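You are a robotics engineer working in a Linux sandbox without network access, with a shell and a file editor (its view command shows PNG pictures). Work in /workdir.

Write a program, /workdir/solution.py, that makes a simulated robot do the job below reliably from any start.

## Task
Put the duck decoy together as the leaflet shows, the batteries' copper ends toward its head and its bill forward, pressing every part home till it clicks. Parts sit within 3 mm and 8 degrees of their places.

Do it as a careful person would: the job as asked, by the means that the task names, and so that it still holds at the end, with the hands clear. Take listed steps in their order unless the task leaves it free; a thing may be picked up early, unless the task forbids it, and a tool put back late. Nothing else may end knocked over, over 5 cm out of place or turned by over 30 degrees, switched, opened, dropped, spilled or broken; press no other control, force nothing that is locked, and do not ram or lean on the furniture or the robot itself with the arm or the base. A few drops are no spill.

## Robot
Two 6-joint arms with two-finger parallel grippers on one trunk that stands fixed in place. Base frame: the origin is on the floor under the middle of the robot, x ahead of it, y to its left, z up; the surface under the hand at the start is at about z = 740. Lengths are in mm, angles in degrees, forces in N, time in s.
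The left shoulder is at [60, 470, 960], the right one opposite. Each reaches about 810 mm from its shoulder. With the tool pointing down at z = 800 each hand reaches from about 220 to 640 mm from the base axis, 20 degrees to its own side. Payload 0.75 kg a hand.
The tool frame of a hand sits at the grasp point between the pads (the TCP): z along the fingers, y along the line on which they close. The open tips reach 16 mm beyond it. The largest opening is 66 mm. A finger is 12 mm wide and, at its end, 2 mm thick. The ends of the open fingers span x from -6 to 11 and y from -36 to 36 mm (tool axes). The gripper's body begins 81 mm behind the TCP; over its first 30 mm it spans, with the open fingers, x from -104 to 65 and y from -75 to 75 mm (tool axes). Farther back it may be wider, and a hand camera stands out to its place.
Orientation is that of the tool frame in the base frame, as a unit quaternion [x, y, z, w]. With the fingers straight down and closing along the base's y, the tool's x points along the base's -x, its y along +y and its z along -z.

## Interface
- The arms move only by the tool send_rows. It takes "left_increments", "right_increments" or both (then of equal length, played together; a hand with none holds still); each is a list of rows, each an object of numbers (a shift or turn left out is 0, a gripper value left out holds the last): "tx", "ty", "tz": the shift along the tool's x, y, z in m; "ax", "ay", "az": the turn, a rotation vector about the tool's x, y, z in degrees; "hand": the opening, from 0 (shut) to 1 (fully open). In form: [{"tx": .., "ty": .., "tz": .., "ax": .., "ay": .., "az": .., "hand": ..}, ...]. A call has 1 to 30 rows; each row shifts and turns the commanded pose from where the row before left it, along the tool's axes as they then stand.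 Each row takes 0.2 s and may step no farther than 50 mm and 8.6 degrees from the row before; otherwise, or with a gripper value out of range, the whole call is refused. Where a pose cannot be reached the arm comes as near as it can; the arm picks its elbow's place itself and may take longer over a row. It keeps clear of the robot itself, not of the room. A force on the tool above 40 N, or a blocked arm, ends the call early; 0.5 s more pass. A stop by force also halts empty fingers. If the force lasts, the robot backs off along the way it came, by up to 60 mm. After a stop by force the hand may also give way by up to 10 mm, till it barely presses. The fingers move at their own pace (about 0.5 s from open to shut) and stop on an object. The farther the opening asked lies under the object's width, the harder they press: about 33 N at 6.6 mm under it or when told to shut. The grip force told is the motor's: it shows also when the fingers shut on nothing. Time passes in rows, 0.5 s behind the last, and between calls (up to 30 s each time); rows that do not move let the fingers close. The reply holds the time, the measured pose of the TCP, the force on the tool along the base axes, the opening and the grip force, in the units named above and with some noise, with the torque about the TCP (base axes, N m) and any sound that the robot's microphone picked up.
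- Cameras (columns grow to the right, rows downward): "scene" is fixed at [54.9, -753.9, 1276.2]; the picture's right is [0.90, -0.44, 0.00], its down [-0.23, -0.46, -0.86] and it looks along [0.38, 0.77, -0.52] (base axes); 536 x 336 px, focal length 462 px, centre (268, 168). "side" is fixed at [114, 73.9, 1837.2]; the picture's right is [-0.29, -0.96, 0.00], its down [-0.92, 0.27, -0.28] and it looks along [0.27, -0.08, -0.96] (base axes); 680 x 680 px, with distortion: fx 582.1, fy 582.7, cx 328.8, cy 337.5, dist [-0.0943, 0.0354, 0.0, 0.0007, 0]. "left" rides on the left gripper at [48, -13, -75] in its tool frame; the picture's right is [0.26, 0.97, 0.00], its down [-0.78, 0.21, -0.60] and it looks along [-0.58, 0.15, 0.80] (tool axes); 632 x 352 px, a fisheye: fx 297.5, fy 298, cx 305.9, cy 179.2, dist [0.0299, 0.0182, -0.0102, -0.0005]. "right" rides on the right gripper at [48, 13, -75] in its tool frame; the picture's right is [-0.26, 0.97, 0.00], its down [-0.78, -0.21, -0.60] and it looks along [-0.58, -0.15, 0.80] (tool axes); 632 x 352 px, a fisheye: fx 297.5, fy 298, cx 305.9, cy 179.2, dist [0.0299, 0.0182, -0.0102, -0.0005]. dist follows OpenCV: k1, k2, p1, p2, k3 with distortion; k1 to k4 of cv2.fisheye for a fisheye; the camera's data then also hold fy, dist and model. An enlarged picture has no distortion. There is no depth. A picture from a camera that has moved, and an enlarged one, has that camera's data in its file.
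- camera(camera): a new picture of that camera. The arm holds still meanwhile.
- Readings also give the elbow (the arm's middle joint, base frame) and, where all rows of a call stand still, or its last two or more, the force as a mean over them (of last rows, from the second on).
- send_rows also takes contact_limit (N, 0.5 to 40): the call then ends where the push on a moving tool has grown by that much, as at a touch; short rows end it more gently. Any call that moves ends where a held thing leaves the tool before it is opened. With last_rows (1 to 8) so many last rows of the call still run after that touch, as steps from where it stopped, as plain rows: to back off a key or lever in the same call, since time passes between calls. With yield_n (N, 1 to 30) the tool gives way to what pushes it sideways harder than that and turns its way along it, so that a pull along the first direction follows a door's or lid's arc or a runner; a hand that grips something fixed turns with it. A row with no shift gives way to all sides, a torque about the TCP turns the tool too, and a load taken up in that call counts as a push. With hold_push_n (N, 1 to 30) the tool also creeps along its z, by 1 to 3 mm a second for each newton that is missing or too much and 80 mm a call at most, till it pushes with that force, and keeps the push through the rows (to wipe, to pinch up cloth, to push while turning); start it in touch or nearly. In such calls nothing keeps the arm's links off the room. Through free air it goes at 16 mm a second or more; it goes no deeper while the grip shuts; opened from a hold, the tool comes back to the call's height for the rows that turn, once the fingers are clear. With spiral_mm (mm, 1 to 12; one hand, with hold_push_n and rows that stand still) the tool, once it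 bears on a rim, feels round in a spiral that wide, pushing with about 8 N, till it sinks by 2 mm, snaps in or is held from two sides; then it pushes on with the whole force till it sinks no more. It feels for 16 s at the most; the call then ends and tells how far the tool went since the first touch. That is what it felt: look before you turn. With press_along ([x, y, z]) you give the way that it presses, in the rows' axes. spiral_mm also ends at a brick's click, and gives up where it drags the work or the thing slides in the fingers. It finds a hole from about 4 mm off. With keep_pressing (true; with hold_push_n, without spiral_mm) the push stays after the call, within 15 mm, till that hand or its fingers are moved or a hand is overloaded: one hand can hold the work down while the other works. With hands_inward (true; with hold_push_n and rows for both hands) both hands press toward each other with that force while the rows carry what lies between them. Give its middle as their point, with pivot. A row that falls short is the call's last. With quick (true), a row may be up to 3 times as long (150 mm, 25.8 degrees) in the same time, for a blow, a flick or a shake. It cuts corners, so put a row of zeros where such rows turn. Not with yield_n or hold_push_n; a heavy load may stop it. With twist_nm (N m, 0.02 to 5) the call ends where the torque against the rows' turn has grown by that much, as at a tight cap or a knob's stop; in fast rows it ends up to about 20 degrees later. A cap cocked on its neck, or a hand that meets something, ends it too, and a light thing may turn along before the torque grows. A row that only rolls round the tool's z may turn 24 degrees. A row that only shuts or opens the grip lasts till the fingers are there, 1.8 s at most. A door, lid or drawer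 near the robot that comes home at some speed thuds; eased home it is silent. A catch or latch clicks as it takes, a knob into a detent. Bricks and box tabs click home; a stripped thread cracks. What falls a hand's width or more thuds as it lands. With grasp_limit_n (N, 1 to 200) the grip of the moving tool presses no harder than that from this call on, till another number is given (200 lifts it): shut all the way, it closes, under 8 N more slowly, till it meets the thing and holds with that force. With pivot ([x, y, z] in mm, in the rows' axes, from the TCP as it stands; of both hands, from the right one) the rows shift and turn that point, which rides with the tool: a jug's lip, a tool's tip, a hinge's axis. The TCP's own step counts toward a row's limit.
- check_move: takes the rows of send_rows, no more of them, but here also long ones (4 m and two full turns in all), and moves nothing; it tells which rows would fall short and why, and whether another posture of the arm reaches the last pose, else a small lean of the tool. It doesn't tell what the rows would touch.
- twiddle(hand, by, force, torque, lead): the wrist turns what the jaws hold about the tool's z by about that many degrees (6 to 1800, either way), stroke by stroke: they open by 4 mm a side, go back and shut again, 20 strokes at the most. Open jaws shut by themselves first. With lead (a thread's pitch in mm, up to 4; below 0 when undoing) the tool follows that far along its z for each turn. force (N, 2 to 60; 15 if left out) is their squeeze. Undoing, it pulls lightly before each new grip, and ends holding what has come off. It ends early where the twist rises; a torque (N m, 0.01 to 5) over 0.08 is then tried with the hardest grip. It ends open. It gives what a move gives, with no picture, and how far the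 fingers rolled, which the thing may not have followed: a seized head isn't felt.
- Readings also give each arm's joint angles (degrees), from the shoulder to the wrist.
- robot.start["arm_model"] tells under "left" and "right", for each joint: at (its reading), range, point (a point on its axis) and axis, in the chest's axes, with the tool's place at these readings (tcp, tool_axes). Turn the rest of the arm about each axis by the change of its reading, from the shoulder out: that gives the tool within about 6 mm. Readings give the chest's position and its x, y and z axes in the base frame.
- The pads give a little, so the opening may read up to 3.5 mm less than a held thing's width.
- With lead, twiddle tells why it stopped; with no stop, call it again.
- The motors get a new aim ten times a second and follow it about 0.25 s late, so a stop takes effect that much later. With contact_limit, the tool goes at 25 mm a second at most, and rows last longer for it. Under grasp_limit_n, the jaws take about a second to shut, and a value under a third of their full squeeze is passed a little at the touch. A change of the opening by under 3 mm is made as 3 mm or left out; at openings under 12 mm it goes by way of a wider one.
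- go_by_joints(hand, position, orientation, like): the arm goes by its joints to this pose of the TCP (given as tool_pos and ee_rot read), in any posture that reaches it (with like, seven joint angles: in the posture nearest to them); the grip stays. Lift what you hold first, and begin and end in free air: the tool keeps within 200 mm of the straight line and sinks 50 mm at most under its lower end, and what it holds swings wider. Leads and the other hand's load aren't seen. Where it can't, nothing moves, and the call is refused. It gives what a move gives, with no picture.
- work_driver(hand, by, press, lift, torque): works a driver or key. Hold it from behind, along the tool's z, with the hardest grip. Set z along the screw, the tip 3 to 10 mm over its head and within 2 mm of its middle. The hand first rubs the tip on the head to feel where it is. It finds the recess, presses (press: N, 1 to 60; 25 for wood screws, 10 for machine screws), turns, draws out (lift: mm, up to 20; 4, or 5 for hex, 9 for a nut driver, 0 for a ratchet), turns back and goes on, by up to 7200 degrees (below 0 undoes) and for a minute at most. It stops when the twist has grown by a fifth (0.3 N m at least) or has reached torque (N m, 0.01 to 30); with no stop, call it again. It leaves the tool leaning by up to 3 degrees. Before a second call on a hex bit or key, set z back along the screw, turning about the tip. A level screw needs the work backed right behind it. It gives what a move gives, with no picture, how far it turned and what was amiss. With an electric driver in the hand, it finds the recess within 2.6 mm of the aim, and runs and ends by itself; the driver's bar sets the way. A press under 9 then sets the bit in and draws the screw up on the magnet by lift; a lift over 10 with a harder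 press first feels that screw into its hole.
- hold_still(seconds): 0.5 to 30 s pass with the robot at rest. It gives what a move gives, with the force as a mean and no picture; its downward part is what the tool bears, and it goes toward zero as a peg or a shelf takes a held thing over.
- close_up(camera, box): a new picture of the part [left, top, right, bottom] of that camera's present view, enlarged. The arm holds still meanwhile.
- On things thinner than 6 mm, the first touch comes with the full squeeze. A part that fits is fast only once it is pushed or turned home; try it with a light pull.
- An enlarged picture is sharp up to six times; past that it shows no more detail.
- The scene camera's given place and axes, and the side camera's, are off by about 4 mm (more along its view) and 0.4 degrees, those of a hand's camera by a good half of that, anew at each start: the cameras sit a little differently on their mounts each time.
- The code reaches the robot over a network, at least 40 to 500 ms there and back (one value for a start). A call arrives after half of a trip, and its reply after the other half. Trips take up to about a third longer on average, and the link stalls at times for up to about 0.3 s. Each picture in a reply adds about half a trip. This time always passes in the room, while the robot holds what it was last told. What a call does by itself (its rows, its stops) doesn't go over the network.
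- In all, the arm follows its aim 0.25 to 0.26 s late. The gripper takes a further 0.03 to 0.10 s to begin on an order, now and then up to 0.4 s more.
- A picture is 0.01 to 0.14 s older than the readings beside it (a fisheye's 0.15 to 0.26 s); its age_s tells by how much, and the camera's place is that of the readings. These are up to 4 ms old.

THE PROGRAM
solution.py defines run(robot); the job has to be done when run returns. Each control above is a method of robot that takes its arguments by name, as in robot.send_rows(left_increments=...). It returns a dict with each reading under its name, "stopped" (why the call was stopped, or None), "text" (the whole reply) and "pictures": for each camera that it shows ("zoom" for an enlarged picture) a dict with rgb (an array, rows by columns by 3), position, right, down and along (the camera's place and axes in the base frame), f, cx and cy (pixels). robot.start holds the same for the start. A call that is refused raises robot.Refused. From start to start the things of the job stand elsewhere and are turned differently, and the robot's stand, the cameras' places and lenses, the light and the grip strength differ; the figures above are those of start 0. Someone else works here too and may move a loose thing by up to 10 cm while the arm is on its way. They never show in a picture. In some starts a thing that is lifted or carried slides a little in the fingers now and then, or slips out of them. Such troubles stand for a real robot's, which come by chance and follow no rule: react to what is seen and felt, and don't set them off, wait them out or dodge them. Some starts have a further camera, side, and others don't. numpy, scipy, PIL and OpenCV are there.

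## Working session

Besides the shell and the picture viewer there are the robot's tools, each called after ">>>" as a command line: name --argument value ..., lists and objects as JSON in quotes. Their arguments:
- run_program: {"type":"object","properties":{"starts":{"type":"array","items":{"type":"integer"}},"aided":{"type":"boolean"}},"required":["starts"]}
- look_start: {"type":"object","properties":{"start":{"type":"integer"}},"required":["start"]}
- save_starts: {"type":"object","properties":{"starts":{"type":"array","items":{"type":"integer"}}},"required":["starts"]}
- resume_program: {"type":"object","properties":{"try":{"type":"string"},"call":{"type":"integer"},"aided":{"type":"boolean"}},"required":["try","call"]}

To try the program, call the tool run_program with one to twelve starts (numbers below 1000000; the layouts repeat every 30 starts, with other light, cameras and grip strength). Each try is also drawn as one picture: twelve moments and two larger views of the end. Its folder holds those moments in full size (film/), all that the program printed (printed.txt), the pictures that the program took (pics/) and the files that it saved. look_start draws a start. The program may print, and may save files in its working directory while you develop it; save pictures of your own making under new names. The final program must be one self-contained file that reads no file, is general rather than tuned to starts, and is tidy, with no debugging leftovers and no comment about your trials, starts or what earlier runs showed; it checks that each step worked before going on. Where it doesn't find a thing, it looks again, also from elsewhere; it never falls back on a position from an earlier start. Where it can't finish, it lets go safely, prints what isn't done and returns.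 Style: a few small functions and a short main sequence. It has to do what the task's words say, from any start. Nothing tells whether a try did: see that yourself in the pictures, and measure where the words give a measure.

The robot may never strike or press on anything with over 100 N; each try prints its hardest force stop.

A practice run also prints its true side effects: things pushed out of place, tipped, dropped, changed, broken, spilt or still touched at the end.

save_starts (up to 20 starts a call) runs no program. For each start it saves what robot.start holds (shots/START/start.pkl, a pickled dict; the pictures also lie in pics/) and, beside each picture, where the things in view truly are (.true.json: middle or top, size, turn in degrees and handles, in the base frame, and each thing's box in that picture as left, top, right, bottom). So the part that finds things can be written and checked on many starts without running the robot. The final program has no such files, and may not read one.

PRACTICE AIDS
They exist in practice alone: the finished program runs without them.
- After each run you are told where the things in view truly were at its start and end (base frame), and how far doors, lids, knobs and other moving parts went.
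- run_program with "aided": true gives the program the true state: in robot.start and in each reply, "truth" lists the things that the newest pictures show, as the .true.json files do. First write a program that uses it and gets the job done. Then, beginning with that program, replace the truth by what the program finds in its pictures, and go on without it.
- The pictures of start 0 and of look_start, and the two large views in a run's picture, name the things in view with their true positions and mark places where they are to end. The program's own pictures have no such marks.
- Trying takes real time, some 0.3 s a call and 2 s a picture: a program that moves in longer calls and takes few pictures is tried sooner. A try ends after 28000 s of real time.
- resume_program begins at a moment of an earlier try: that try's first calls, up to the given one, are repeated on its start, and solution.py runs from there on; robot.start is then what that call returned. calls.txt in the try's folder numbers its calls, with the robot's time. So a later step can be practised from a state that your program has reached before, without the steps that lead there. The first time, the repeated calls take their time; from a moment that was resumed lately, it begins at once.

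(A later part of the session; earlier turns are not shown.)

>>> run_program --starts '[0,2,5,6,8,9,10,11,12,15,17,28]'

```text
start 0: the program ran to its end; ended at 838 s after 329 calls; force stops 0; side effects: none; picture: runs/028_start0/film.png
truly, at the start (base frame, mm): decoy battery middle [491.0, -312.0, 753.0], turned -63.0 degrees; decoy battery middle [526.0, -184.0, 753.0], turned 171.0 degrees; remote receiver middle [406.0, 260.0, 747.0], turned 93.0 degrees; battery hatch middle [474.0, 384.0, 752.0], turned 102.0 degrees; duck head middle [422.0, -176.0, 759.0], turned 92.0 degrees; decoy wing middle [316.0, 240.0, 759.0], turned 0.0 degrees; decoy wing middle [316.0, -250.0, 759.0], turned -180.0 degrees
truly, at the end (base frame, mm): decoy battery middle [463.0, -5.0, 849.0], turned 0.0 degrees; decoy battery middle [411.0, -5.0, 849.0], turned 0.0 degrees; remote receiver middle [366.0, -5.0, 844.0], turned 180.0 degrees; battery hatch middle [423.0, -5.0, 873.0], turned 0.0 degrees; duck head middle [554.0, -6.0, 893.0], turned 0.0 degrees; decoy wing middle [460.0, 177.0, 824.0], turned 0.0 degrees; decoy wing middle [460.0, -187.0, 824.0], turned 0.0 degrees; brown fuse middle [323.0, -615.0, 762.0], turned 0.0 degrees; yellow fuse middle [363.0, -615.0, 762.0], turned 0.0 degrees; green fuse middle [403.0, -615.0, 762.0], turned 0.0 degrees; orange fuse middle [443.0, -615.0, 762.0], turned 0.0 degrees; scrap tray middle [423.0, 633.0, 755.0], turned -90.0 degrees; red fuse middle [483.0, -615.0, 762.0], turned 0.0 degrees; white fuse middle [523.0, -615.0, 762.0], turned 0.0 degrees; blue fuse middle [563.0, -615.0, 762.0], turned 0.0 degrees
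[]

start 2: the program ran to its end; ended at 1175 s after 469 calls; force stops 1, the hardest at 40 N; side effects: none; picture: runs/028_start2/film.png
truly, at the start (base frame, mm): decoy battery middle [396.0, -138.0, 753.0], turned 115.0 degrees; decoy battery middle [279.0, 31.0, 753.0], turned -111.0 degrees; remote receiver middle [398.0, 250.0, 747.0], turned 11.0 degrees; battery hatch middle [643.0, 450.0, 752.0], turned 13.0 degrees; duck head middle [566.0, -150.0, 765.0], turned -95.0 degrees; decoy wing middle [316.0, 340.0, 759.0], turned 0.0 degrees; decoy wing middle [316.0, -150.0, 759.0], turned 180.0 degrees
truly, at the end (base frame, mm): decoy battery middle [463.0, 95.0, 849.0], turned 1.0 degrees; decoy battery middle [411.0, 95.0, 849.0], turned 0.0 degrees; remote receiver middle [366.0, 95.0, 844.0], turned 0.0 degrees; battery hatch middle [423.0, 95.0, 873.0], turned 0.0 degrees; duck head middle [553.0, 96.0, 893.0], turned 0.0 degrees; decoy wing middle [460.0, 277.0, 824.0], turned 0.0 degrees; decoy wing middle [460.0, -87.0, 824.0], turned 0.0 degrees; brown fuse middle [323.0, -515.0, 762.0], turned 0.0 degrees; yellow fuse middle [363.0, -515.0, 762.0], turned 0.0 degrees; green fuse middle [403.0, -515.0, 762.0], turned 0.0 degrees; orange fuse middle [443.0, -515.0, 762.0], turned 0.0 degrees; red fuse middle [483.0, -515.0, 762.0], turned 0.0 degrees; scrap tray middle [423.0, 733.0, 755.0], turned -90.0 degrees; white fuse middle [523.0, -515.0, 762.0], turned 0.0 degrees; fuse block lid middle [550.0, -720.0, 767.0], turned -90.0 degrees; blue fuse middle [563.0, -515.0, 762.0], turned 0.0 degrees
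[]

start 5: the simulator could not run this start; take another

start 6: the program ran to its end; ended at 904 s after 381 calls; force stops 0; side effects: none; picture: runs/028_start6/film.png
truly, at the start (base frame, mm): decoy battery middle [480.0, -230.0, 753.0], turned -135.0 degrees; decoy battery middle [407.0, -306.0, 753.0], turned 170.0 degrees; remote receiver middle [506.0, 205.0, 747.0], turned -143.0 degrees; battery hatch middle [480.0, 323.0, 752.0], turned -116.0 degrees; duck head middle [473.0, -66.0, 759.0], turned -29.0 degrees; decoy wing middle [316.0, 340.0, 759.0], turned 0.0 degrees; decoy wing middle [316.0, -150.0, 759.0], turned 180.0 degrees; yellow fuse middle [363.0, -515.0, 762.0], turned 0.0 degrees; brown fuse middle [323.0, -515.0, 762.0], turned 0.0 degrees; green fuse middle [403.0, -515.0, 762.0], turned 0.0 degrees; orange fuse middle [443.0, -515.0, 762.0], turned 0.0 degrees; red fuse middle [483.0, -515.0, 762.0], turned 0.0 degrees; white fuse middle [523.0, -515.0, 762.0], turned 0.0 degrees
truly, at the end (base frame, mm): decoy battery middle [411.0, 95.0, 849.0], turned 1.0 degrees; decoy battery middle [463.0, 95.0, 849.0], turned 0.0 degrees; remote receiver middle [366.0, 95.0, 844.0], turned -179.0 degrees; battery hatch middle [423.0, 95.0, 873.0], turned -180.0 degrees; duck head middle [554.0, 95.0, 891.0], turned 0.0 degrees; decoy wing middle [460.0, 277.0, 824.0], turned 0.0 degrees; decoy wing middle [460.0, -87.0, 824.0], turned 0.0 degrees; brown fuse middle [323.0, -515.0, 762.0], turned 0.0 degrees; yellow fuse middle [363.0, -515.0, 762.0], turned 0.0 degrees; green fuse middle [403.0, -515.0, 762.0], turned 0.0 degrees; orange fuse middle [443.0, -515.0, 762.0], turned 0.0 degrees; scrap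 tray middle [423.0, 733.0, 755.0], turned -90.0 degrees; red fuse middle [483.0, -515.0, 762.0], turned 0.0 degrees; white fuse middle [523.0, -515.0, 762.0], turned 0.0 degrees; fuse block lid middle [550.0, -720.0, 767.0], turned -90.0 degrees; blue fuse middle [563.0, -515.0, 762.0], turned 0.0 degrees
[]

start 8: the program ran to its end; ended at 987 s after 403 calls; force stops 0; side effects: none; picture: runs/028_start8/film.png
truly, at the start (base frame, mm): decoy battery middle [321.0, -146.0, 753.0], turned -23.0 degrees; decoy battery middle [434.0, -357.0, 753.0], turned -53.0 degrees; remote receiver middle [481.0, 183.0, 747.0], turned 179.0 degrees; battery hatch middle [521.0, 309.0, 752.0], turned -11.0 degrees; duck head middle [533.0, 74.0, 759.0], turned -156.0 degrees; decoy wing middle [316.0, 190.0, 759.0], turned 0.0 degrees; decoy wing middle [316.0, -300.0, 759.0], turned 180.0 degrees; duck decoy leaflet middle [727.0, -55.0, 873.0], turned -90.0 degrees
truly, at the end (base frame, mm): decoy battery middle [411.0, -55.0, 849.0], turned 0.0 degrees; decoy battery middle [463.0, -55.0, 849.0], turned 0.0 degrees; remote receiver middle [366.0, -55.0, 844.0], turned 180.0 degrees; battery hatch middle [423.0, -55.0, 873.0], turned -180.0 degrees; duck head middle [554.0, -55.0, 892.0], turned 0.0 degrees; decoy wing middle [460.0, 127.0, 824.0], turned 0.0 degrees; decoy wing middle [460.0, -237.0, 824.0], turned 0.0 degrees; brown fuse middle [323.0, -665.0, 762.0], turned 0.0 degrees; yellow fuse middle [363.0, -665.0, 762.0], turned 0.0 degrees; green fuse middle [403.0, -665.0, 762.0], turned 0.0 degrees; orange fuse middle [443.0, -665.0, 762.0], turned 0.0 degrees; scrap tray middle [423.0, 583.0, 755.0], turned -90.0 degrees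; red fuse middle [483.0, -665.0, 762.0], turned 0.0 degrees; white fuse middle [523.0, -665.0, 762.0], turned 0.0 degrees; blue fuse middle [563.0, -665.0, 762.0], turned 0.0 degrees
[]

start 9: the simulator could not run this start; take another

start 10: the program ran to its end; ended at 433 s after 157 calls; force stops 0; side effects: none; picture: runs/028_start10/film.png
truly, at the start (base frame, mm): decoy battery middle [689.0, -205.0, 753.0], turned -32.0 degrees; decoy battery middle [432.0, -179.0, 753.0], turned -60.0 degrees; remote receiver middle [454.0, 217.0, 747.0], turned 111.0 degrees; battery hatch middle [480.0, 395.0, 752.0], turned -34.0 degrees; duck head middle [440.0, -69.0, 759.0], turned 89.0 degrees; decoy wing middle [316.0, 340.0, 759.0], turned 0.0 degrees; decoy wing middle [316.0, -150.0, 759.0], turned -180.0 degrees; duck decoy leaflet middle [695.0, 85.0, 873.0], turned -82.0 degrees
truly, at the end (base frame, mm): decoy battery middle [406.0, 100.0, 860.0], turned -16.0 degrees; decoy battery middle [463.0, 95.0, 849.0], turned 1.0 degrees; remote receiver middle [454.0, 217.0, 747.0], turned 111.0 degrees; battery hatch middle [480.0, 395.0, 752.0], turned -34.0 degrees; duck head middle [440.0, -69.0, 759.0], turned 89.0 degrees; decoy wing middle [316.0, 340.0, 759.0], turned 0.0 degrees; decoy wing middle [316.0, -150.0, 759.0], turned -180.0 degrees; brown fuse middle [323.0, -515.0, 762.0], turned 0.0 degrees; yellow fuse middle [363.0, -515.0, 762.0], turned 0.0 degrees; green fuse middle [403.0, -515.0, 762.0], turned 0.0 degrees; orange fuse middle [443.0, -515.0, 762.0], turned 0.0 degrees; scrap tray middle [423.0, 733.0, 755.0], turned -90.0 degrees; red fuse middle [483.0, -515.0, 762.0], turned 0.0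 degrees; white fuse middle [523.0, -515.0, 762.0], turned 0.0 degrees; fuse block lid middle [550.0, -720.0, 767.0], turned -90.0 degrees
['battery', 'receiver', 'hatch', 'head', 'wing', 'wing']

start 11: the program ran to its end; ended at 903 s after 334 calls; force stops 0; side effects: none; picture: runs/028_start11/film.png
truly, at the start (base frame, mm): decoy battery middle [588.0, -109.0, 753.0], turned -115.0 degrees; decoy battery middle [418.0, -200.0, 753.0], turned 119.0 degrees; remote receiver middle [466.0, 261.0, 747.0], turned 160.0 degrees; battery hatch middle [398.0, 491.0, 752.0], turned 80.0 degrees; duck head middle [426.0, -74.0, 759.0], turned -134.0 degrees; decoy wing middle [266.0, 390.0, 759.0], turned 0.0 degrees; decoy wing middle [266.0, -100.0, 759.0], turned 180.0 degrees; duck decoy leaflet middle [642.0, 184.0, 873.0], turned -86.0 degrees; yellow fuse middle [313.0, -465.0, 762.0], turned 0.0 degrees; green fuse middle [353.0, -465.0, 762.0], turned 0.0 degrees; brown fuse middle [273.0, -465.0, 762.0], turned 0.0 degrees; orange fuse middle [393.0, -465.0, 762.0], turned 0.0 degrees; red fuse middle [433.0, -465.0, 762.0], turned 0.0 degrees; white fuse middle [473.0, -465.0, 762.0], turned 0.0 degrees; blue fuse middle [513.0, -465.0, 762.0], turned 0.0 degrees
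truly, at the end (base frame, mm): decoy battery middle [361.0, 145.0, 849.0], turned 0.0 degrees; decoy battery middle [413.0, 145.0, 849.0], turned 0.0 degrees; remote receiver middle [316.0, 145.0, 844.0], turned 1.0 degrees; battery hatch middle [373.0, 145.0, 873.0], turned -180.0 degrees; duck head middle [505.0, 147.0, 892.0], turned 2.0 degrees; decoy wing middle [410.0, 327.0, 824.0], turned 0.0 degrees; decoy wing middle [410.0, -37.0, 824.0], turned 0.0 degrees; brown fuse middle [273.0, -465.0, 762.0], turned 0.0 degrees; yellow fuse middle [313.0, -465.0, 762.0], turned 0.0 degrees; green fuse middle [353.0, -465.0, 762.0], turned 0.0 degrees; orange fuse middle [393.0, -465.0, 762.0], turned 0.0 degrees; red fuse middle [433.0, -465.0, 762.0], turned 0.0 degrees; scrap tray middle [373.0, 783.0, 755.0], turned -90.0 degrees; fuse block lid middle [500.0, -670.0, 767.0], turned -90.0 degrees; white fuse middle [473.0, -465.0, 762.0], turned 0.0 degrees; blue fuse middle [513.0, -465.0, 762.0], turned 0.0 degrees
[]

start 12: the program ran to its end; ended at 1188 s after 515 calls; force stops 0; side effects: none; picture: runs/028_start12/film.png
truly, at the start (base frame, mm): decoy battery middle [554.0, -208.0, 753.0], turned -10.0 degrees; decoy battery middle [381.0, 23.0, 753.0], turned 99.0 degrees; remote receiver middle [391.0, 135.0, 747.0], turned -61.0 degrees; battery hatch middle [604.0, 374.0, 752.0], turned 150.0 degrees; duck head middle [657.0, -252.0, 759.0], turned 25.0 degrees; decoy wing middle [416.0, 340.0, 759.0], turned 0.0 degrees; decoy wing middle [416.0, -150.0, 759.0], turned -180.0 degrees
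truly, at the end (base frame, mm): decoy battery middle [563.0, 95.0, 849.0], turned 0.0 degrees; decoy battery middle [511.0, 95.0, 849.0], turned 0.0 degrees; remote receiver middle [466.0, 95.0, 844.0], turned 1.0 degrees; battery hatch middle [523.0, 95.0, 873.0], turned 0.0 degrees; duck head middle [569.0, 453.0, 759.0], turned 80.0 degrees; decoy wing middle [416.0, 340.0, 759.0], turned 0.0 degrees; decoy wing middle [416.0, -150.0, 759.0], turned -180.0 degrees; brown fuse middle [423.0, -515.0, 762.0], turned 0.0 degrees; yellow fuse middle [463.0, -515.0, 762.0], turned 0.0 degrees; green fuse middle [503.0, -515.0, 762.0], turned 0.0 degrees; orange fuse middle [543.0, -515.0, 762.0], turned 0.0 degrees; scrap tray middle [523.0, 733.0, 755.0], turned -90.0 degrees
['head', 'wing', 'wing']

start 15: the simulator could not run this start; take another

start 17: the program ran to its end; ended at 1021 s after 359 calls; force stops 0; side effects: none; picture: runs/028_start17/film.png
truly, at the start (base frame, mm): decoy battery middle [467.0, -270.0, 753.0], turned 16.0 degrees; decoy battery middle [432.0, -332.0, 753.0], turned 177.0 degrees; remote receiver middle [649.0, 207.0, 747.0], turned -144.0 degrees; battery hatch middle [511.0, 45.0, 752.0], turned -3.0 degrees; duck head middle [577.0, -412.0, 763.0], turned 65.0 degrees; decoy wing middle [316.0, 140.0, 759.0], turned 0.0 degrees; decoy wing middle [316.0, -350.0, 759.0], turned -180.0 degrees
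truly, at the end (base frame, mm): decoy battery middle [411.0, -105.0, 849.0], turned 0.0 degrees; decoy battery middle [463.0, -105.0, 849.0], turned 0.0 degrees; remote receiver middle [366.0, -105.0, 844.0], turned 179.0 degrees; battery hatch middle [423.0, -105.0, 873.0], turned 0.0 degrees; duck head middle [555.0, -105.0, 891.0], turned 0.0 degrees; decoy wing middle [460.0, 77.0, 824.0], turned 0.0 degrees; decoy wing middle [460.0, -287.0, 824.0], turned 0.0 degrees; brown fuse middle [323.0, -715.0, 762.0], turned 0.0 degrees; yellow fuse middle [363.0, -715.0, 762.0], turned 0.0 degrees; green fuse middle [403.0, -715.0, 762.0], turned 0.0 degrees; scrap tray middle [423.0, 533.0, 755.0], turned -90.0 degrees; orange fuse middle [443.0, -715.0, 762.0], turned 0.0 degrees; red fuse middle [483.0, -715.0, 762.0], turned 0.0 degrees; white fuse middle [523.0, -715.0, 762.0], turned 0.0 degrees
[]

start 28: the program ran to its end; ended at 928 s after 288 calls; force stops 2, the hardest at 45 N; side effects: none; picture: runs/028_start28/film.png
truly, at the start (base frame, mm): decoy battery middle [477.0, -49.0, 753.0], turned 89.0 degrees; decoy battery middle [621.0, 10.0, 753.0], turned 132.0 degrees; remote receiver middle [565.0, 272.0, 747.0], turned 76.0 degrees; battery hatch middle [459.0, 574.0, 752.0], turned 35.0 degrees; duck head middle [439.0, 39.0, 759.0], turned 177.0 degrees; decoy wing middle [316.0, 440.0, 759.0], turned 0.0 degrees; decoy wing middle [316.0, -50.0, 759.0], turned 180.0 degrees; duck decoy leaflet middle [710.0, 293.0, 873.0], turned -89.0 degrees; yellow fuse middle [363.0, -415.0, 762.0], turned 0.0 degrees; brown fuse middle [323.0, -415.0, 762.0], turned 0.0 degrees; green fuse middle [403.0, -415.0, 762.0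], turned 0.0 degrees; orange fuse middle [443.0, -415.0, 762.0], turned 0.0 degrees
truly, at the end (base frame, mm): decoy battery middle [408.0, 196.0, 860.0], turned -4.0 degrees; decoy battery middle [463.0, 195.0, 849.0], turned 0.0 degrees; remote receiver middle [565.0, 272.0, 747.0], turned 76.0 degrees; battery hatch middle [459.0, 574.0, 752.0], turned 35.0 degrees; duck head middle [439.0, 39.0, 759.0], turned 177.0 degrees; decoy wing middle [316.0, 440.0, 759.0], turned 0.0 degrees; decoy wing middle [316.0, -50.0, 759.0], turned 180.0 degrees; brown fuse middle [323.0, -415.0, 762.0], turned 0.0 degrees; yellow fuse middle [363.0, -415.0, 762.0], turned 0.0 degrees; green fuse middle [403.0, -415.0, 762.0], turned 0.0 degrees; orange fuse middle [443.0, -415.0, 762.0], turned 0.0 degrees; fuse block lid middle [550.0, -620.0, 767.0], turned -90.0 degrees; scrap tray middle [423.0, 833.0, 755.0], turned -90.0 degrees; red fuse middle [483.0, -415.0, 762.0], turned 0.0 degrees
['battery', 'receiver', 'hatch', 'head', 'wing', 'wing']
```

```bash
cd /workdir; python3 w/sm.py 028 | cut -c1-1100
```

```text
028_start0  | s0:65 TR26 V70 TR26 I snap>  | s1:90 TR26 TR26 I snap>  | s2:114 TL25 HR26 I snap>8  | s3:147 TL47 I f poke snap>14  | s4:186 TR17 w12.4/17@194 HL41 I f poke snap>32  | s5:241 TL15 I snap>20  | s6:267 TR15 HL4 HR15 I f snap>14  | calls 329 real 1750 s robot 837.9
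028_start2  | s0:69 TR50 [77 right arm : held thing left tool; comm] V82 TR50 HL26 I poke TL26 I snap>8  | s1:157 TL26 I snap>14  | s2:179 TL26 HR14 HR14 HL26 HL26 I poke snap>14  | s3:244 TL12 I poke snap>20  | s4:278 TR17 HL41 I f poke TL41 V328 TL17 w12.6/17@334 HR35 w28.6/35@345 HR35 w37.1/35@358 HL41 I f snap>8 f  | s5:388 TL15 I f snap>  | s6:410 TR15 HL4 HR15 I f snap>8  | calls 469 real 2040 s robot 1174.7
028_start5  | s0:63 TR26 V69 TR26 I thud stop80 [80 right arm : held thing left tool; comm] V85 TR26 HL26 HR26 I f poke TR26 I snap>44 f  | s1:187 TR26 [198 right arm : held thing left tool; comm] V203 TR26 I snap>  | s2:223 TL25 HR26 I
028_start6  | s0:70 TR26 HL26 I snap>  | s1:105 TR50 HL26 I snap>8  | s2:140 TL26 HR14 HL26 I poke snap>8  | s3:198 TL47 I f poke snap>20  | s4:233 TR17 HL35 HL41 I f poke snap>14  | s5:285 TL15 I snap>14  | s6:308 TR15 HL4 HR15 HR15 HR15 HR15 HR15 I snap>14  | calls 381 real 1839 s robot 903.7
028_start8  | s0:62 TR26 I snap>  | s1:81 TR50 [89 right arm : held thing left tool; comm] V94 TR50 TR50 [105 right arm cannot go straight on from h] HL26 [105 there is no free way for right arm] HL26 HR26 I snap>  | s2:144 TL25 HR26 I poke snap>14  | s3:192 TL47 I snap>14  | s4:219 TL17 w12.9/17@226 HR41 I f thud None257 poke TR41 V274 TL35 HR41 I poke snap>20  | s5:321 TL15 I f snap>14  | s6:343 TR15 HL4 HR15 I f snap>26  | calls 403 real 1926 s robot 987.0
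028_start9  | s0:66 TR50 HL26 I snap>  | s1:101 TR50 HL26 I snap>8  | s2:139 TL26 HR25 HL26 I snap>8  | s3:187 TL47 I f
028_start10  | s0:67 TR50 HL26 I snap>8  | s1:101 TR50 HL26 I f poke [155 no hand can take battery from where it]  | calls 157 real 533 s robot 432.9
028_start11  | s0:75 TR50 HL26 I snap>8  | s1:113 TR26 HL26 I snap>14  | s2:146 TL26 HR14 HL26 I snap>8 f  | s3:192 TL47 I snap>14  | s4:216 TL35 I f poke snap>20  | s5:254 TL15 I f snap>14  | s6:276 TR15 HL4 HR15 I snap>14  | calls 334 real 1815 s robot 902.3
028_start12  | s0:69 TR50 HL26 HL26 I snap>  | s1:102 TL26 I snap>8  | s2:122 TL26 HR14 HL26 I poke snap>14  | s3:183 TL47 I f poke snap>20  | s4:219 TR35 HL41 I f poke TL41 I f poke TL41 I f poke TL41 I f poke TL41 I poke TL41 I f poke TL41 I f poke TL41 HR17 HL41 I f poke TL41 I poke TL41 I f poke TL41 [510 head does not go home]  | calls 515 real 2018 s robot 1188.3
028_start15  | s0:112 TR26 I snap>8  | s1:134 TR26 I snap>14
028_start17  | s0:77 TR26 I snap>  | s1:99 TR26 I snap>8  | s2:122 TL25 HR26 HL14 HR26 I poke snap>8  | s3:199 TL47 I snap>14  | s4:221 TR17 w12.7/17@228 HL35 I poke snap>14  | s5:273 TL15 I snap>14  | s6:300 TR15 TR15 HL4 HR15 I snap>14  | calls 359 real 1892 s robot 1021.0
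028_start28  | s0:81 TL26 HR26 HL26 I poke TL26 I snap>8  | s1:164 TR26 HL26 I f poke TL26 V224 [287 battery is not in sight]  | calls 288 real 1861 s robot 927.7
```

```bash
cd /workdir/src; wc -l *.py; cat i_handle.py
```

```text
  163 a_geometry.py
  133 b_vision.py
  108 c_models.py
  188 d_arm.py
   61 dev.py
  157 e_bench.py
   75 f_parts.py
  117 g_plan.py
  111 h_find.py
  246 i_handle.py
   54 j_main.py
    1 state.py
   25 x1.py
   10 x2.py
   13 x3.py
   14 x4.py
    7 x5.py
   73 xlib.py
 1556 total


# ---------------------------------------------------------------- taking and fitting the parts

def look_again(bench, arm, part, place):
    """The part's pose from where the hand is now, or None if it is not about at that place."""
    shape, other = part.shape, bench.other(arm)
    view = arm.look(carry(place.pose, shape.middle), shape.radius + 25, bench.things(part) + other.body(other.q, other.width))
    if other.held:
        match = best_fit(shape, [view], [place.pose] + search(shape, view, [place.pose], 6), [2] * 6, (12, 8, 4, 3))
    else:
        span = 10 if place.mouth else 2
        guesses = [nudge(place.pose, np.r_[0, 0, 0, place.out * 6 * k]) for k in range(-span, span + 1)]
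        guesses = [place.pose] + search(shape, view, guesses, 25, span, level=True)
        match = best_fit(shape, [view], guesses, np.r_[4, 4, 2, 3 + 3 * np.abs(place.out)])
    print('  look', part.name, gap(match.pose, place.pose), '%.2f' % match.share, match.count)  #dev
    return match.pose if match.share > .6 else None


def look_in_hand(arm, sure):
    """Finds how the part sits in the fingers, where it may have slid; gives the view."""
    part, grip = arm.held
    if arm.width < EMPTY:
        raise Trouble(f"the {part.name} slipped out of the fingers")
    view, T, axes = arm.look(arm.tool[:3, 3], 75), arm.tool @ grip, arm.tool[:3, :3]
    match = fit(part.shape, [view], T, [.3] * 6 if sure else [2, 1, 2, 3, 4, 3], (4, 3) if sure else (12, 8, 4, 3), axes)
    guesses = [arm.tool @ turn(y=angle) @ grip for angle in range(-40, 41, 8)]
    slid = best_fit(part.shape, [view], [T] + search(part.shape, view, guesses, 12), [4, 1, 4, 2, 6, 2], (12, 8, 4, 3), axes)
    print('  in hand', gap(inv(arm.tool) @ match.pose, grip), '%.2f' % match.share, match.count, 'slid', slid.count and gap(inv(arm.tool) @ slid.pose, grip), '%.2f' % slid.share, slid.count)  #dev
    match = slid if slid.share > match.share + .1 else match
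    if match.share > .55:
        arm.held = part, inv(arm.tool) @ match.pose
    return view


def reach_for(bench, part, arm, grasp, place, opening, sure=False):
    """Brings the hand to the part by a last look at it; gives its pose, or None if it is not as planned.

    Where the part is sure to be there, the hand goes on even if the look does not make it out.
    """
    bench.use(arm).grip(opening)
    bench.travel(arm, arm.joints(place.pose @ grasp.tool @ shift(z=-BACK)))
    seen = look_again(bench, arm, part, place)
    if seen is None and not sure:
        part.place, part.lost_at = None, place.pose[:3, 3]
        return None
    seen = place.pose if seen is None else seen
    part.place, T = part.place and place._replace(pose=seen), seen @ grasp.tool
    if np.all(apart(seen, place.pose) < [8, 12]) and arm.spare(T) > 0:
        arm.settle(T @ shift(z=-18), T[:3, 2], 1.5)
        arm.straight(T, 9)
        print('  at grasp', gap(arm.tool, T), arm.force)  #dev
        return seen


def back_off(arm):
    arm.straight(arm.tool @ shift(z=-BACK))


def close_on(part, arm, grasp, seen):
    """Shuts the fingers on the part at this pose; tells whether they have it."""
    arm.grip(0)
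    print('  width', arm.width, grasp.width, gap(arm.tool, seen @ grasp.tool), arm.force)  #dev
    if not max(grasp.width - 6, EMPTY) < arm.width < grasp.width + 5:
        arm.grip(grasp.width + PLAY)
        back_off(arm)
        return False
    off = gap(inv(arm.tool) @ seen @ grasp.tool, np.eye(4)) * [1, 0, 1, 0, 1, 0]
    arm.held, arm.clicked, part.firm = (part, nudge(grasp.lean, off) @ inv(grasp.tool)), False, grasp.firm
    return True


def lift(arm):
    """Takes the held part out of its place."""
    part = arm.held[0]
    if part.place:
        place, part.place = part.place, None
        arm.straight(shift(*place.out * place.clear) @ arm.tool if place.clear else arm.tool @ shift(z=-BACK))


def let_go(arm):
    arm.held = None
    arm.grip(arm.width + PLAY + 1)
    back_off(arm)


def take(bench, part, arm, grasp, place):
    """Takes the part up from where it lies."""
    q = arm.joints(place.pose @ grasp.tool)
    play = max([PLAY] + [p for p in (12, 16) if bench.room(arm.points(q, grasp.width + p), part) > 2])
    seen = reach_for(bench, part, arm, grasp, place, grasp.width + play)
    if seen is not None and close_on(part, arm, grasp, seen):
        lift(arm)
        look_in_hand(arm, False)


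def hand_over(bench, part, arm, grasp, place):
    """Takes the part out of the other hand."""
    giver = bench.use(bench.other(arm))
    grip = giver.held[1]
    bench.travel(giver, giver.joints(place.pose @ inv(grip)))
    look_in_hand(giver, False)
    if np.all(apart(inv(giver.held[1]), inv(grip)) < [3, 8]):
        seen = reach_for(bench, part, arm, grasp, Place(giver.tool @ giver.held[1]), grasp.width + PLAY, True)
        if seen is not None and close_on(part, arm, grasp, seen):
            let_go(giver)
            look_in_hand(arm, False)


def press(arm, grip, place, limit):
    """Pushes a part into its seat harder and harder till it clicks, and then eases off."""
    start = pose(place.pose[:3, :3], (arm.tool @ grip)[:3, 3])

    def push(force):
        T = shift(*place.out * (gap(arm.tool @ grip, start)[:3] @ place.out)) @ start
        stopped = arm.lean(T @ inv(grip), T[:3, 3], -force * place.out)
        print('    press', force, gap(arm.tool @ grip, place.pose), 'F', arm.force, arm.width, arm.clicked)  #dev
        return stopped

    for force in range(8, limit + 1, 6):
        if push(force):
            return
        if arm.clicked or gap(arm.tool @ grip, place.pose)[:3] @ place.out < -7:
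            break
    push(force / 3)


def poke(bench, part):
    """Presses a part that lies in its seat home with the shut fingers."""
    step = min((step_at(bench, part, *hand, part.place) for hand in product(bench.arms, part.pokes)), key=COST)
    _, arm, grasp, place = step
    print(' poke', step.cost, arm and (arm.name, (place.pose @ grasp.tool)[:3, 2]))  #dev
    if arm:
        arm.clicked = False
        seen = reach_for(bench, part, arm, grasp, place, 0, True)
        if seen is not None:
            if not arm.clicked:
                press(arm, inv(arm.tool) @ seen, place._replace(pose=seen), 50)
            part.home = arm.clicked
            back_off(arm)


def insert(bench, part, arm, grasp, place):
    """Puts the held part into its seat and presses it home."""
    def tool(height):
        return shift(*place.out * height) @ place.pose @ inv(arm.held[1])

    def caught():
        return not arm.clicked and gap(arm.tool @ arm.held[1], place.pose)[:3] @ place.out > place.mouth - 3.5

    bench.travel(bench.use(arm), arm.joints(tool(place.clear)))
    view = look_in_hand(arm, True)
    view.covers = bench.things()[2:] + arm.load()
    duck = fit(DUCK, [view], bench.duck, [1, 1, .5, .2, .2, .3], (10, 5, 3))
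    print('  duck', gap(duck.pose, bench.duck), '%.2f' % duck.share, duck.count)  #dev
    if duck.share > .6:
        place = place._replace(pose=duck.pose @ inv(bench.duck) @ place.pose)
    if arm.spare(tool(0)) < 0 or bench.room(arm.points(arm.joints(tool(0)), arm.width)) < -1:
        print('  cannot put', arm.spare(tool(0)), bench.room(arm.points(arm.joints(tool(0)), arm.width)))  #dev
        return
    arm.settle(tool(place.mouth + 4), place.out, 1.)
    print('  above', gap(arm.tool, tool(place.mouth + 4)), 'F', arm.force)  #dev
    part.place = place
    for depth in (place.mouth - 6, 0):
        arm.straight(tool(depth), 5)
        print('  in %.0f' % depth, gap(arm.tool, tool(depth)), 'F', arm.force, arm.width, arm.clicked)  #dev
        if caught() or arm.clicked:
            break
    for _ in range(2):
        if caught():
            arm.feel(-place.out, 8)
            print('  felt', gap(arm.tool, tool(0)), 'F', arm.force, arm.width, arm.clicked)  #dev
    if caught():
        raise Trouble(f"the {part.name} caught on its way in")
    if not arm.clicked:
        press(arm, arm.held[1], place, part.pokes and 20 or 44)
    leave(bench, part, arm)


def leave(bench, part, arm):
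    """Lets go of a part in its seat; if it has not clicked yet, presses it from above."""
    part.place, part.home = part.place._replace(pose=arm.tool @ arm.held[1]), arm.clicked
    let_go(arm)
    part.home = arm.clicked
    if part.pokes and not part.home:
        poke(bench, part)


def set_down(bench, arm):
    """Lays what the hand holds on a free part of the table."""
    part, grip = arm.held
    skin = carry(grip, part.shape.skin())
    for x, y, yaw, heading, slant in bench.random.uniform([-130, -380, 0, 0, 0], [90, 380, 360, 360, 90], (3000, 5)):
        T = bench.duck @ shift(x, y) @ turn(z=heading) @ turn(y=180 - slant) @ turn(z=yaw)
        T = shift(z=bench.table + 2 - carry(T, skin)[:, 2].min()) @ T
        above = shift(z=BACK) @ T
        if (arm.spare(np.array([T, above, T @ shift(z=-BACK)])).min() > 5 and carry(T @ grip, part.shape.middle)[2] < bench.table + 26
                and bench.room(np.r_[carry(shift(z=15) @ T, skin), arm.points(arm.joints(T), arm.width + PLAY) + 13 * UP]) > 14):
            bench.travel(bench.use(arm), arm.joints(above))
            arm.straight(T, 9)
            break
    lose(arm)


def lose(arm):
    """Opens the hand; where its part lies then has to be seen."""
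    arm.held[0].place, arm.held[0].lost_at = None, arm.tool[:3, 3]
    let_go(arm)


def recover(bench, part):
    """Gets the hands free after a step that went wrong."""
    for arm in bench.arms:
        if arm.held and arm.width < EMPTY:
            lose(arm)
        elif arm.held and arm.clicked:
            leave(bench, part, arm)
        elif arm.held:
            lift(arm)


def advance(bench, part):
    """Does the next step on the part's way to its seat."""
    holder = next((arm for arm in bench.arms if arm.held), None)
    if not (holder or part.place or survey(bench, [part])):
        raise GiveUp(f"the {part.name} is not in sight")
    steps = plan(bench, part) or plan(bench, part, 1)
    if steps:
        print(part.name, '%.0f' % bench.cost, 'held' * bool(holder), ' '.join('%s%d%s' % (s.arm.name[0].upper(), s.grasp.width, np.round(s.place.pose @ s.grasp.tool, 1)[:3, 2]) for s in steps), steps[0].place.pose[:3, 3])  #dev
        action = insert if len(steps) == 1 else hand_over if holder else take
        action(bench, part, *steps[0][1:])
    elif holder:
        set_down(bench, holder)
    else:
        raise GiveUp(f"no hand can take the {part.name} from where it lies")


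def install(bench, part):
    save_state(bench, 's%d' % bench.parts.index(part))  #dev
    for _ in range(24):
        attempt(bench, recover, bench, part)
        if part.home:
            look_again(bench, next(arm for arm in bench.arms if arm.q[0] > -25), part, seat_of(bench, part))  #dev
            return
        attempt(bench, advance, bench, part)
    raise GiveUp(f"the {part.name} does not go home")
```

```bash
cd /workdir; python3 w/sm.py 028; cat src/j_main.py
```

```text
028_start0  | s0:65 TR26 V70 TR26 I snap>  | s1:90 TR26 TR26 I snap>  | s2:114 TL25 HR26 I snap>8  | s3:147 TL47 I f poke snap>14  | s4:186 TR17 w12.4/17@194 HL41 I f poke snap>32  | s5:241 TL15 I snap>20  | s6:267 TR15 HL4 HR15 I f snap>14  | calls 329 real 1750 s robot 837.9
028_start2  | s0:69 TR50 [77 right arm : held thing left tool; comm] V82 TR50 HL26 I poke TL26 I snap>8  | s1:157 TL26 I snap>14  | s2:179 TL26 HR14 HR14 HL26 HL26 I poke snap>14  | s3:244 TL12 I poke snap>20  | s4:278 TR17 HL41 I f poke TL41 V328 TL17 w12.6/17@334 HR35 w28.6/35@345 HR35 w37.1/35@358 HL41 I f snap>8 f  | s5:388 TL15 I f snap>  | s6:410 TR15 HL4 HR15 I f snap>8  | calls 469 real 2040 s robot 1174.7
028_start5  | s0:63 TR26 V69 TR26 I thud stop80 [80 right arm : held thing left tool; comm] V85 TR26 HL26 HR26 I f poke TR26 I snap>44 f  | s1:187 TR26 [198 right arm : held thing left tool; comm] V203 TR26 I snap>  | s2:223 TL25 HR26 I
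028_start6  | s0:70 TR26 HL26 I snap>  | s1:105 TR50 HL26 I snap>8  | s2:140 TL26 HR14 HL26 I poke snap>8  | s3:198 TL47 I f poke snap>20  | s4:233 TR17 HL35 HL41 I f poke snap>14  | s5:285 TL15 I snap>14  | s6:308 TR15 HL4 HR15 HR15 HR15 HR15 HR15 I snap>14  | calls 381 real 1839 s robot 903.7
028_start8  | s0:62 TR26 I snap>  | s1:81 TR50 [89 right arm : held thing left tool; comm] V94 TR50 TR50 [105 right arm cannot go straight on from h] HL26 [105 there is no free way for right arm] HL26 HR26 I snap>  | s2:144 TL25 HR26 I poke snap>14  | s3:192 TL47 I snap>14  | s4:219 TL17 w12.9/17@226 HR41 I f thud None257 poke TR41 V274 TL35 HR41 I poke snap>20  | s5:321 TL15 I f snap>14  | s6:343 TR15 HL4 HR15 I f snap>26  | calls 403 real 1926 s robot 987.0
028_start9  | s0:66 TR50 HL26 I snap>  | s1:101 TR50 HL26 I snap>8  | s2:139 TL26 HR25 HL26 I snap>8  | s3:187 TL47 I f
028_start10  | s0:67 TR50 HL26 I snap>8  | s1:101 TR50 HL26 I f poke [155 no hand can take battery from where it]  | calls 157 real 533 s robot 432.9
028_start11  | s0:75 TR50 HL26 I snap>8  | s1:113 TR26 HL26 I snap>14  | s2:146 TL26 HR14 HL26 I snap>8 f  | s3:192 TL47 I snap>14  | s4:216 TL35 I f poke snap>20  | s5:254 TL15 I f snap>14  | s6:276 TR15 HL4 HR15 I snap>14  | calls 334 real 1815 s robot 902.3
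028_start12  | s0:69 TR50 HL26 HL26 I snap>  | s1:102 TL26 I snap>8  | s2:122 TL26 HR14 HL26 I poke snap>14  | s3:183 TL47 I f poke snap>20  | s4:219 TR35 HL41 I f poke TL41 I f poke TL41 I f poke TL41 I f poke TL41 I poke TL41 I f poke TL41 I f poke TL41 HR17 HL41 I f poke TL41 I poke TL41 I f poke TL41 [510 head does not go home]  | calls 515 real 2018 s robot 1188.3
028_start15  | s0:112 TR26 I snap>8  | s1:134 TR26 I snap>14
028_start17  | s0:77 TR26 I snap>  | s1:99 TR26 I snap>8  | s2:122 TL25 HR26 HL14 HR26 I poke snap>8  | s3:199 TL47 I snap>14  | s4:221 TR17 w12.7/17@228 HL35 I poke snap>14  | s5:273 TL15 I snap>14  | s6:300 TR15 TR15 HL4 HR15 I snap>14  | calls 359 real 1892 s robot 1021.0
028_start28  | s0:81 TL26 HR26 HL26 I poke TL26 I snap>8  | s1:164 TR26 HL26 I f poke TL26 V224 [287 battery is not in sight]  | calls 288 real 1861 s robot 927.7


# ---------------------------------------------------------------- the job

def attempt(bench, step, *args, tries=1):
    """Runs a step till it gets through without trouble; tells whether it did."""
    for _ in range(tries):
        try:
            step(*args)
            return True
        except (Trouble, bench.robot.Refused) as trouble:
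            print(trouble)
    return False


def get_bearings(bench):
    """Finds the duck, learns the arms' errors on it, and finds the leaflet and the parts."""
    if not attempt(bench, bench.find_duck, tries=3):
        raise GiveUp("the duck's body is not found")
    for arm in bench.arms:
        if not attempt(bench, bench.learn_arm, arm, tries=3):
            raise GiveUp(f"the {arm.name} arm cannot be calibrated")
    print('duck', gap(bench.duck, np.eye(4)), bench.misfit.max(), bench.arms[0].error, bench.arms[1].error)  #dev
    attempt(bench, find_leaflet, bench, tries=3)
    attempt(bench, survey, bench, bench.parts, tries=3)
    show(bench)  #dev


def clear_hands(bench):
    for arm in bench.arms:
        if arm.held:
            lift(arm)
            set_down(bench, arm)
    for arm in bench.arms:
        bench.park(arm)


def all_parts():
    """In the leaflet's order."""
    return [battery(40), battery(-11.8), receiver(), hatch(), head(), wing(1), wing(-1)]


def run(robot):
    bench = Bench(robot, all_parts())
    BENCH[:] = [bench]  #dev
    try:
        get_bearings(bench)
        for part in bench.parts:
            install(bench, part)
    except GiveUp as reason:
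        print(reason)
    attempt(bench, clear_hands, bench, tries=3)
    missing = [part.name for part in bench.parts if not part.home]
    print("Not fitted: " + ", ".join(missing) if missing else "The decoy is put together.")
```

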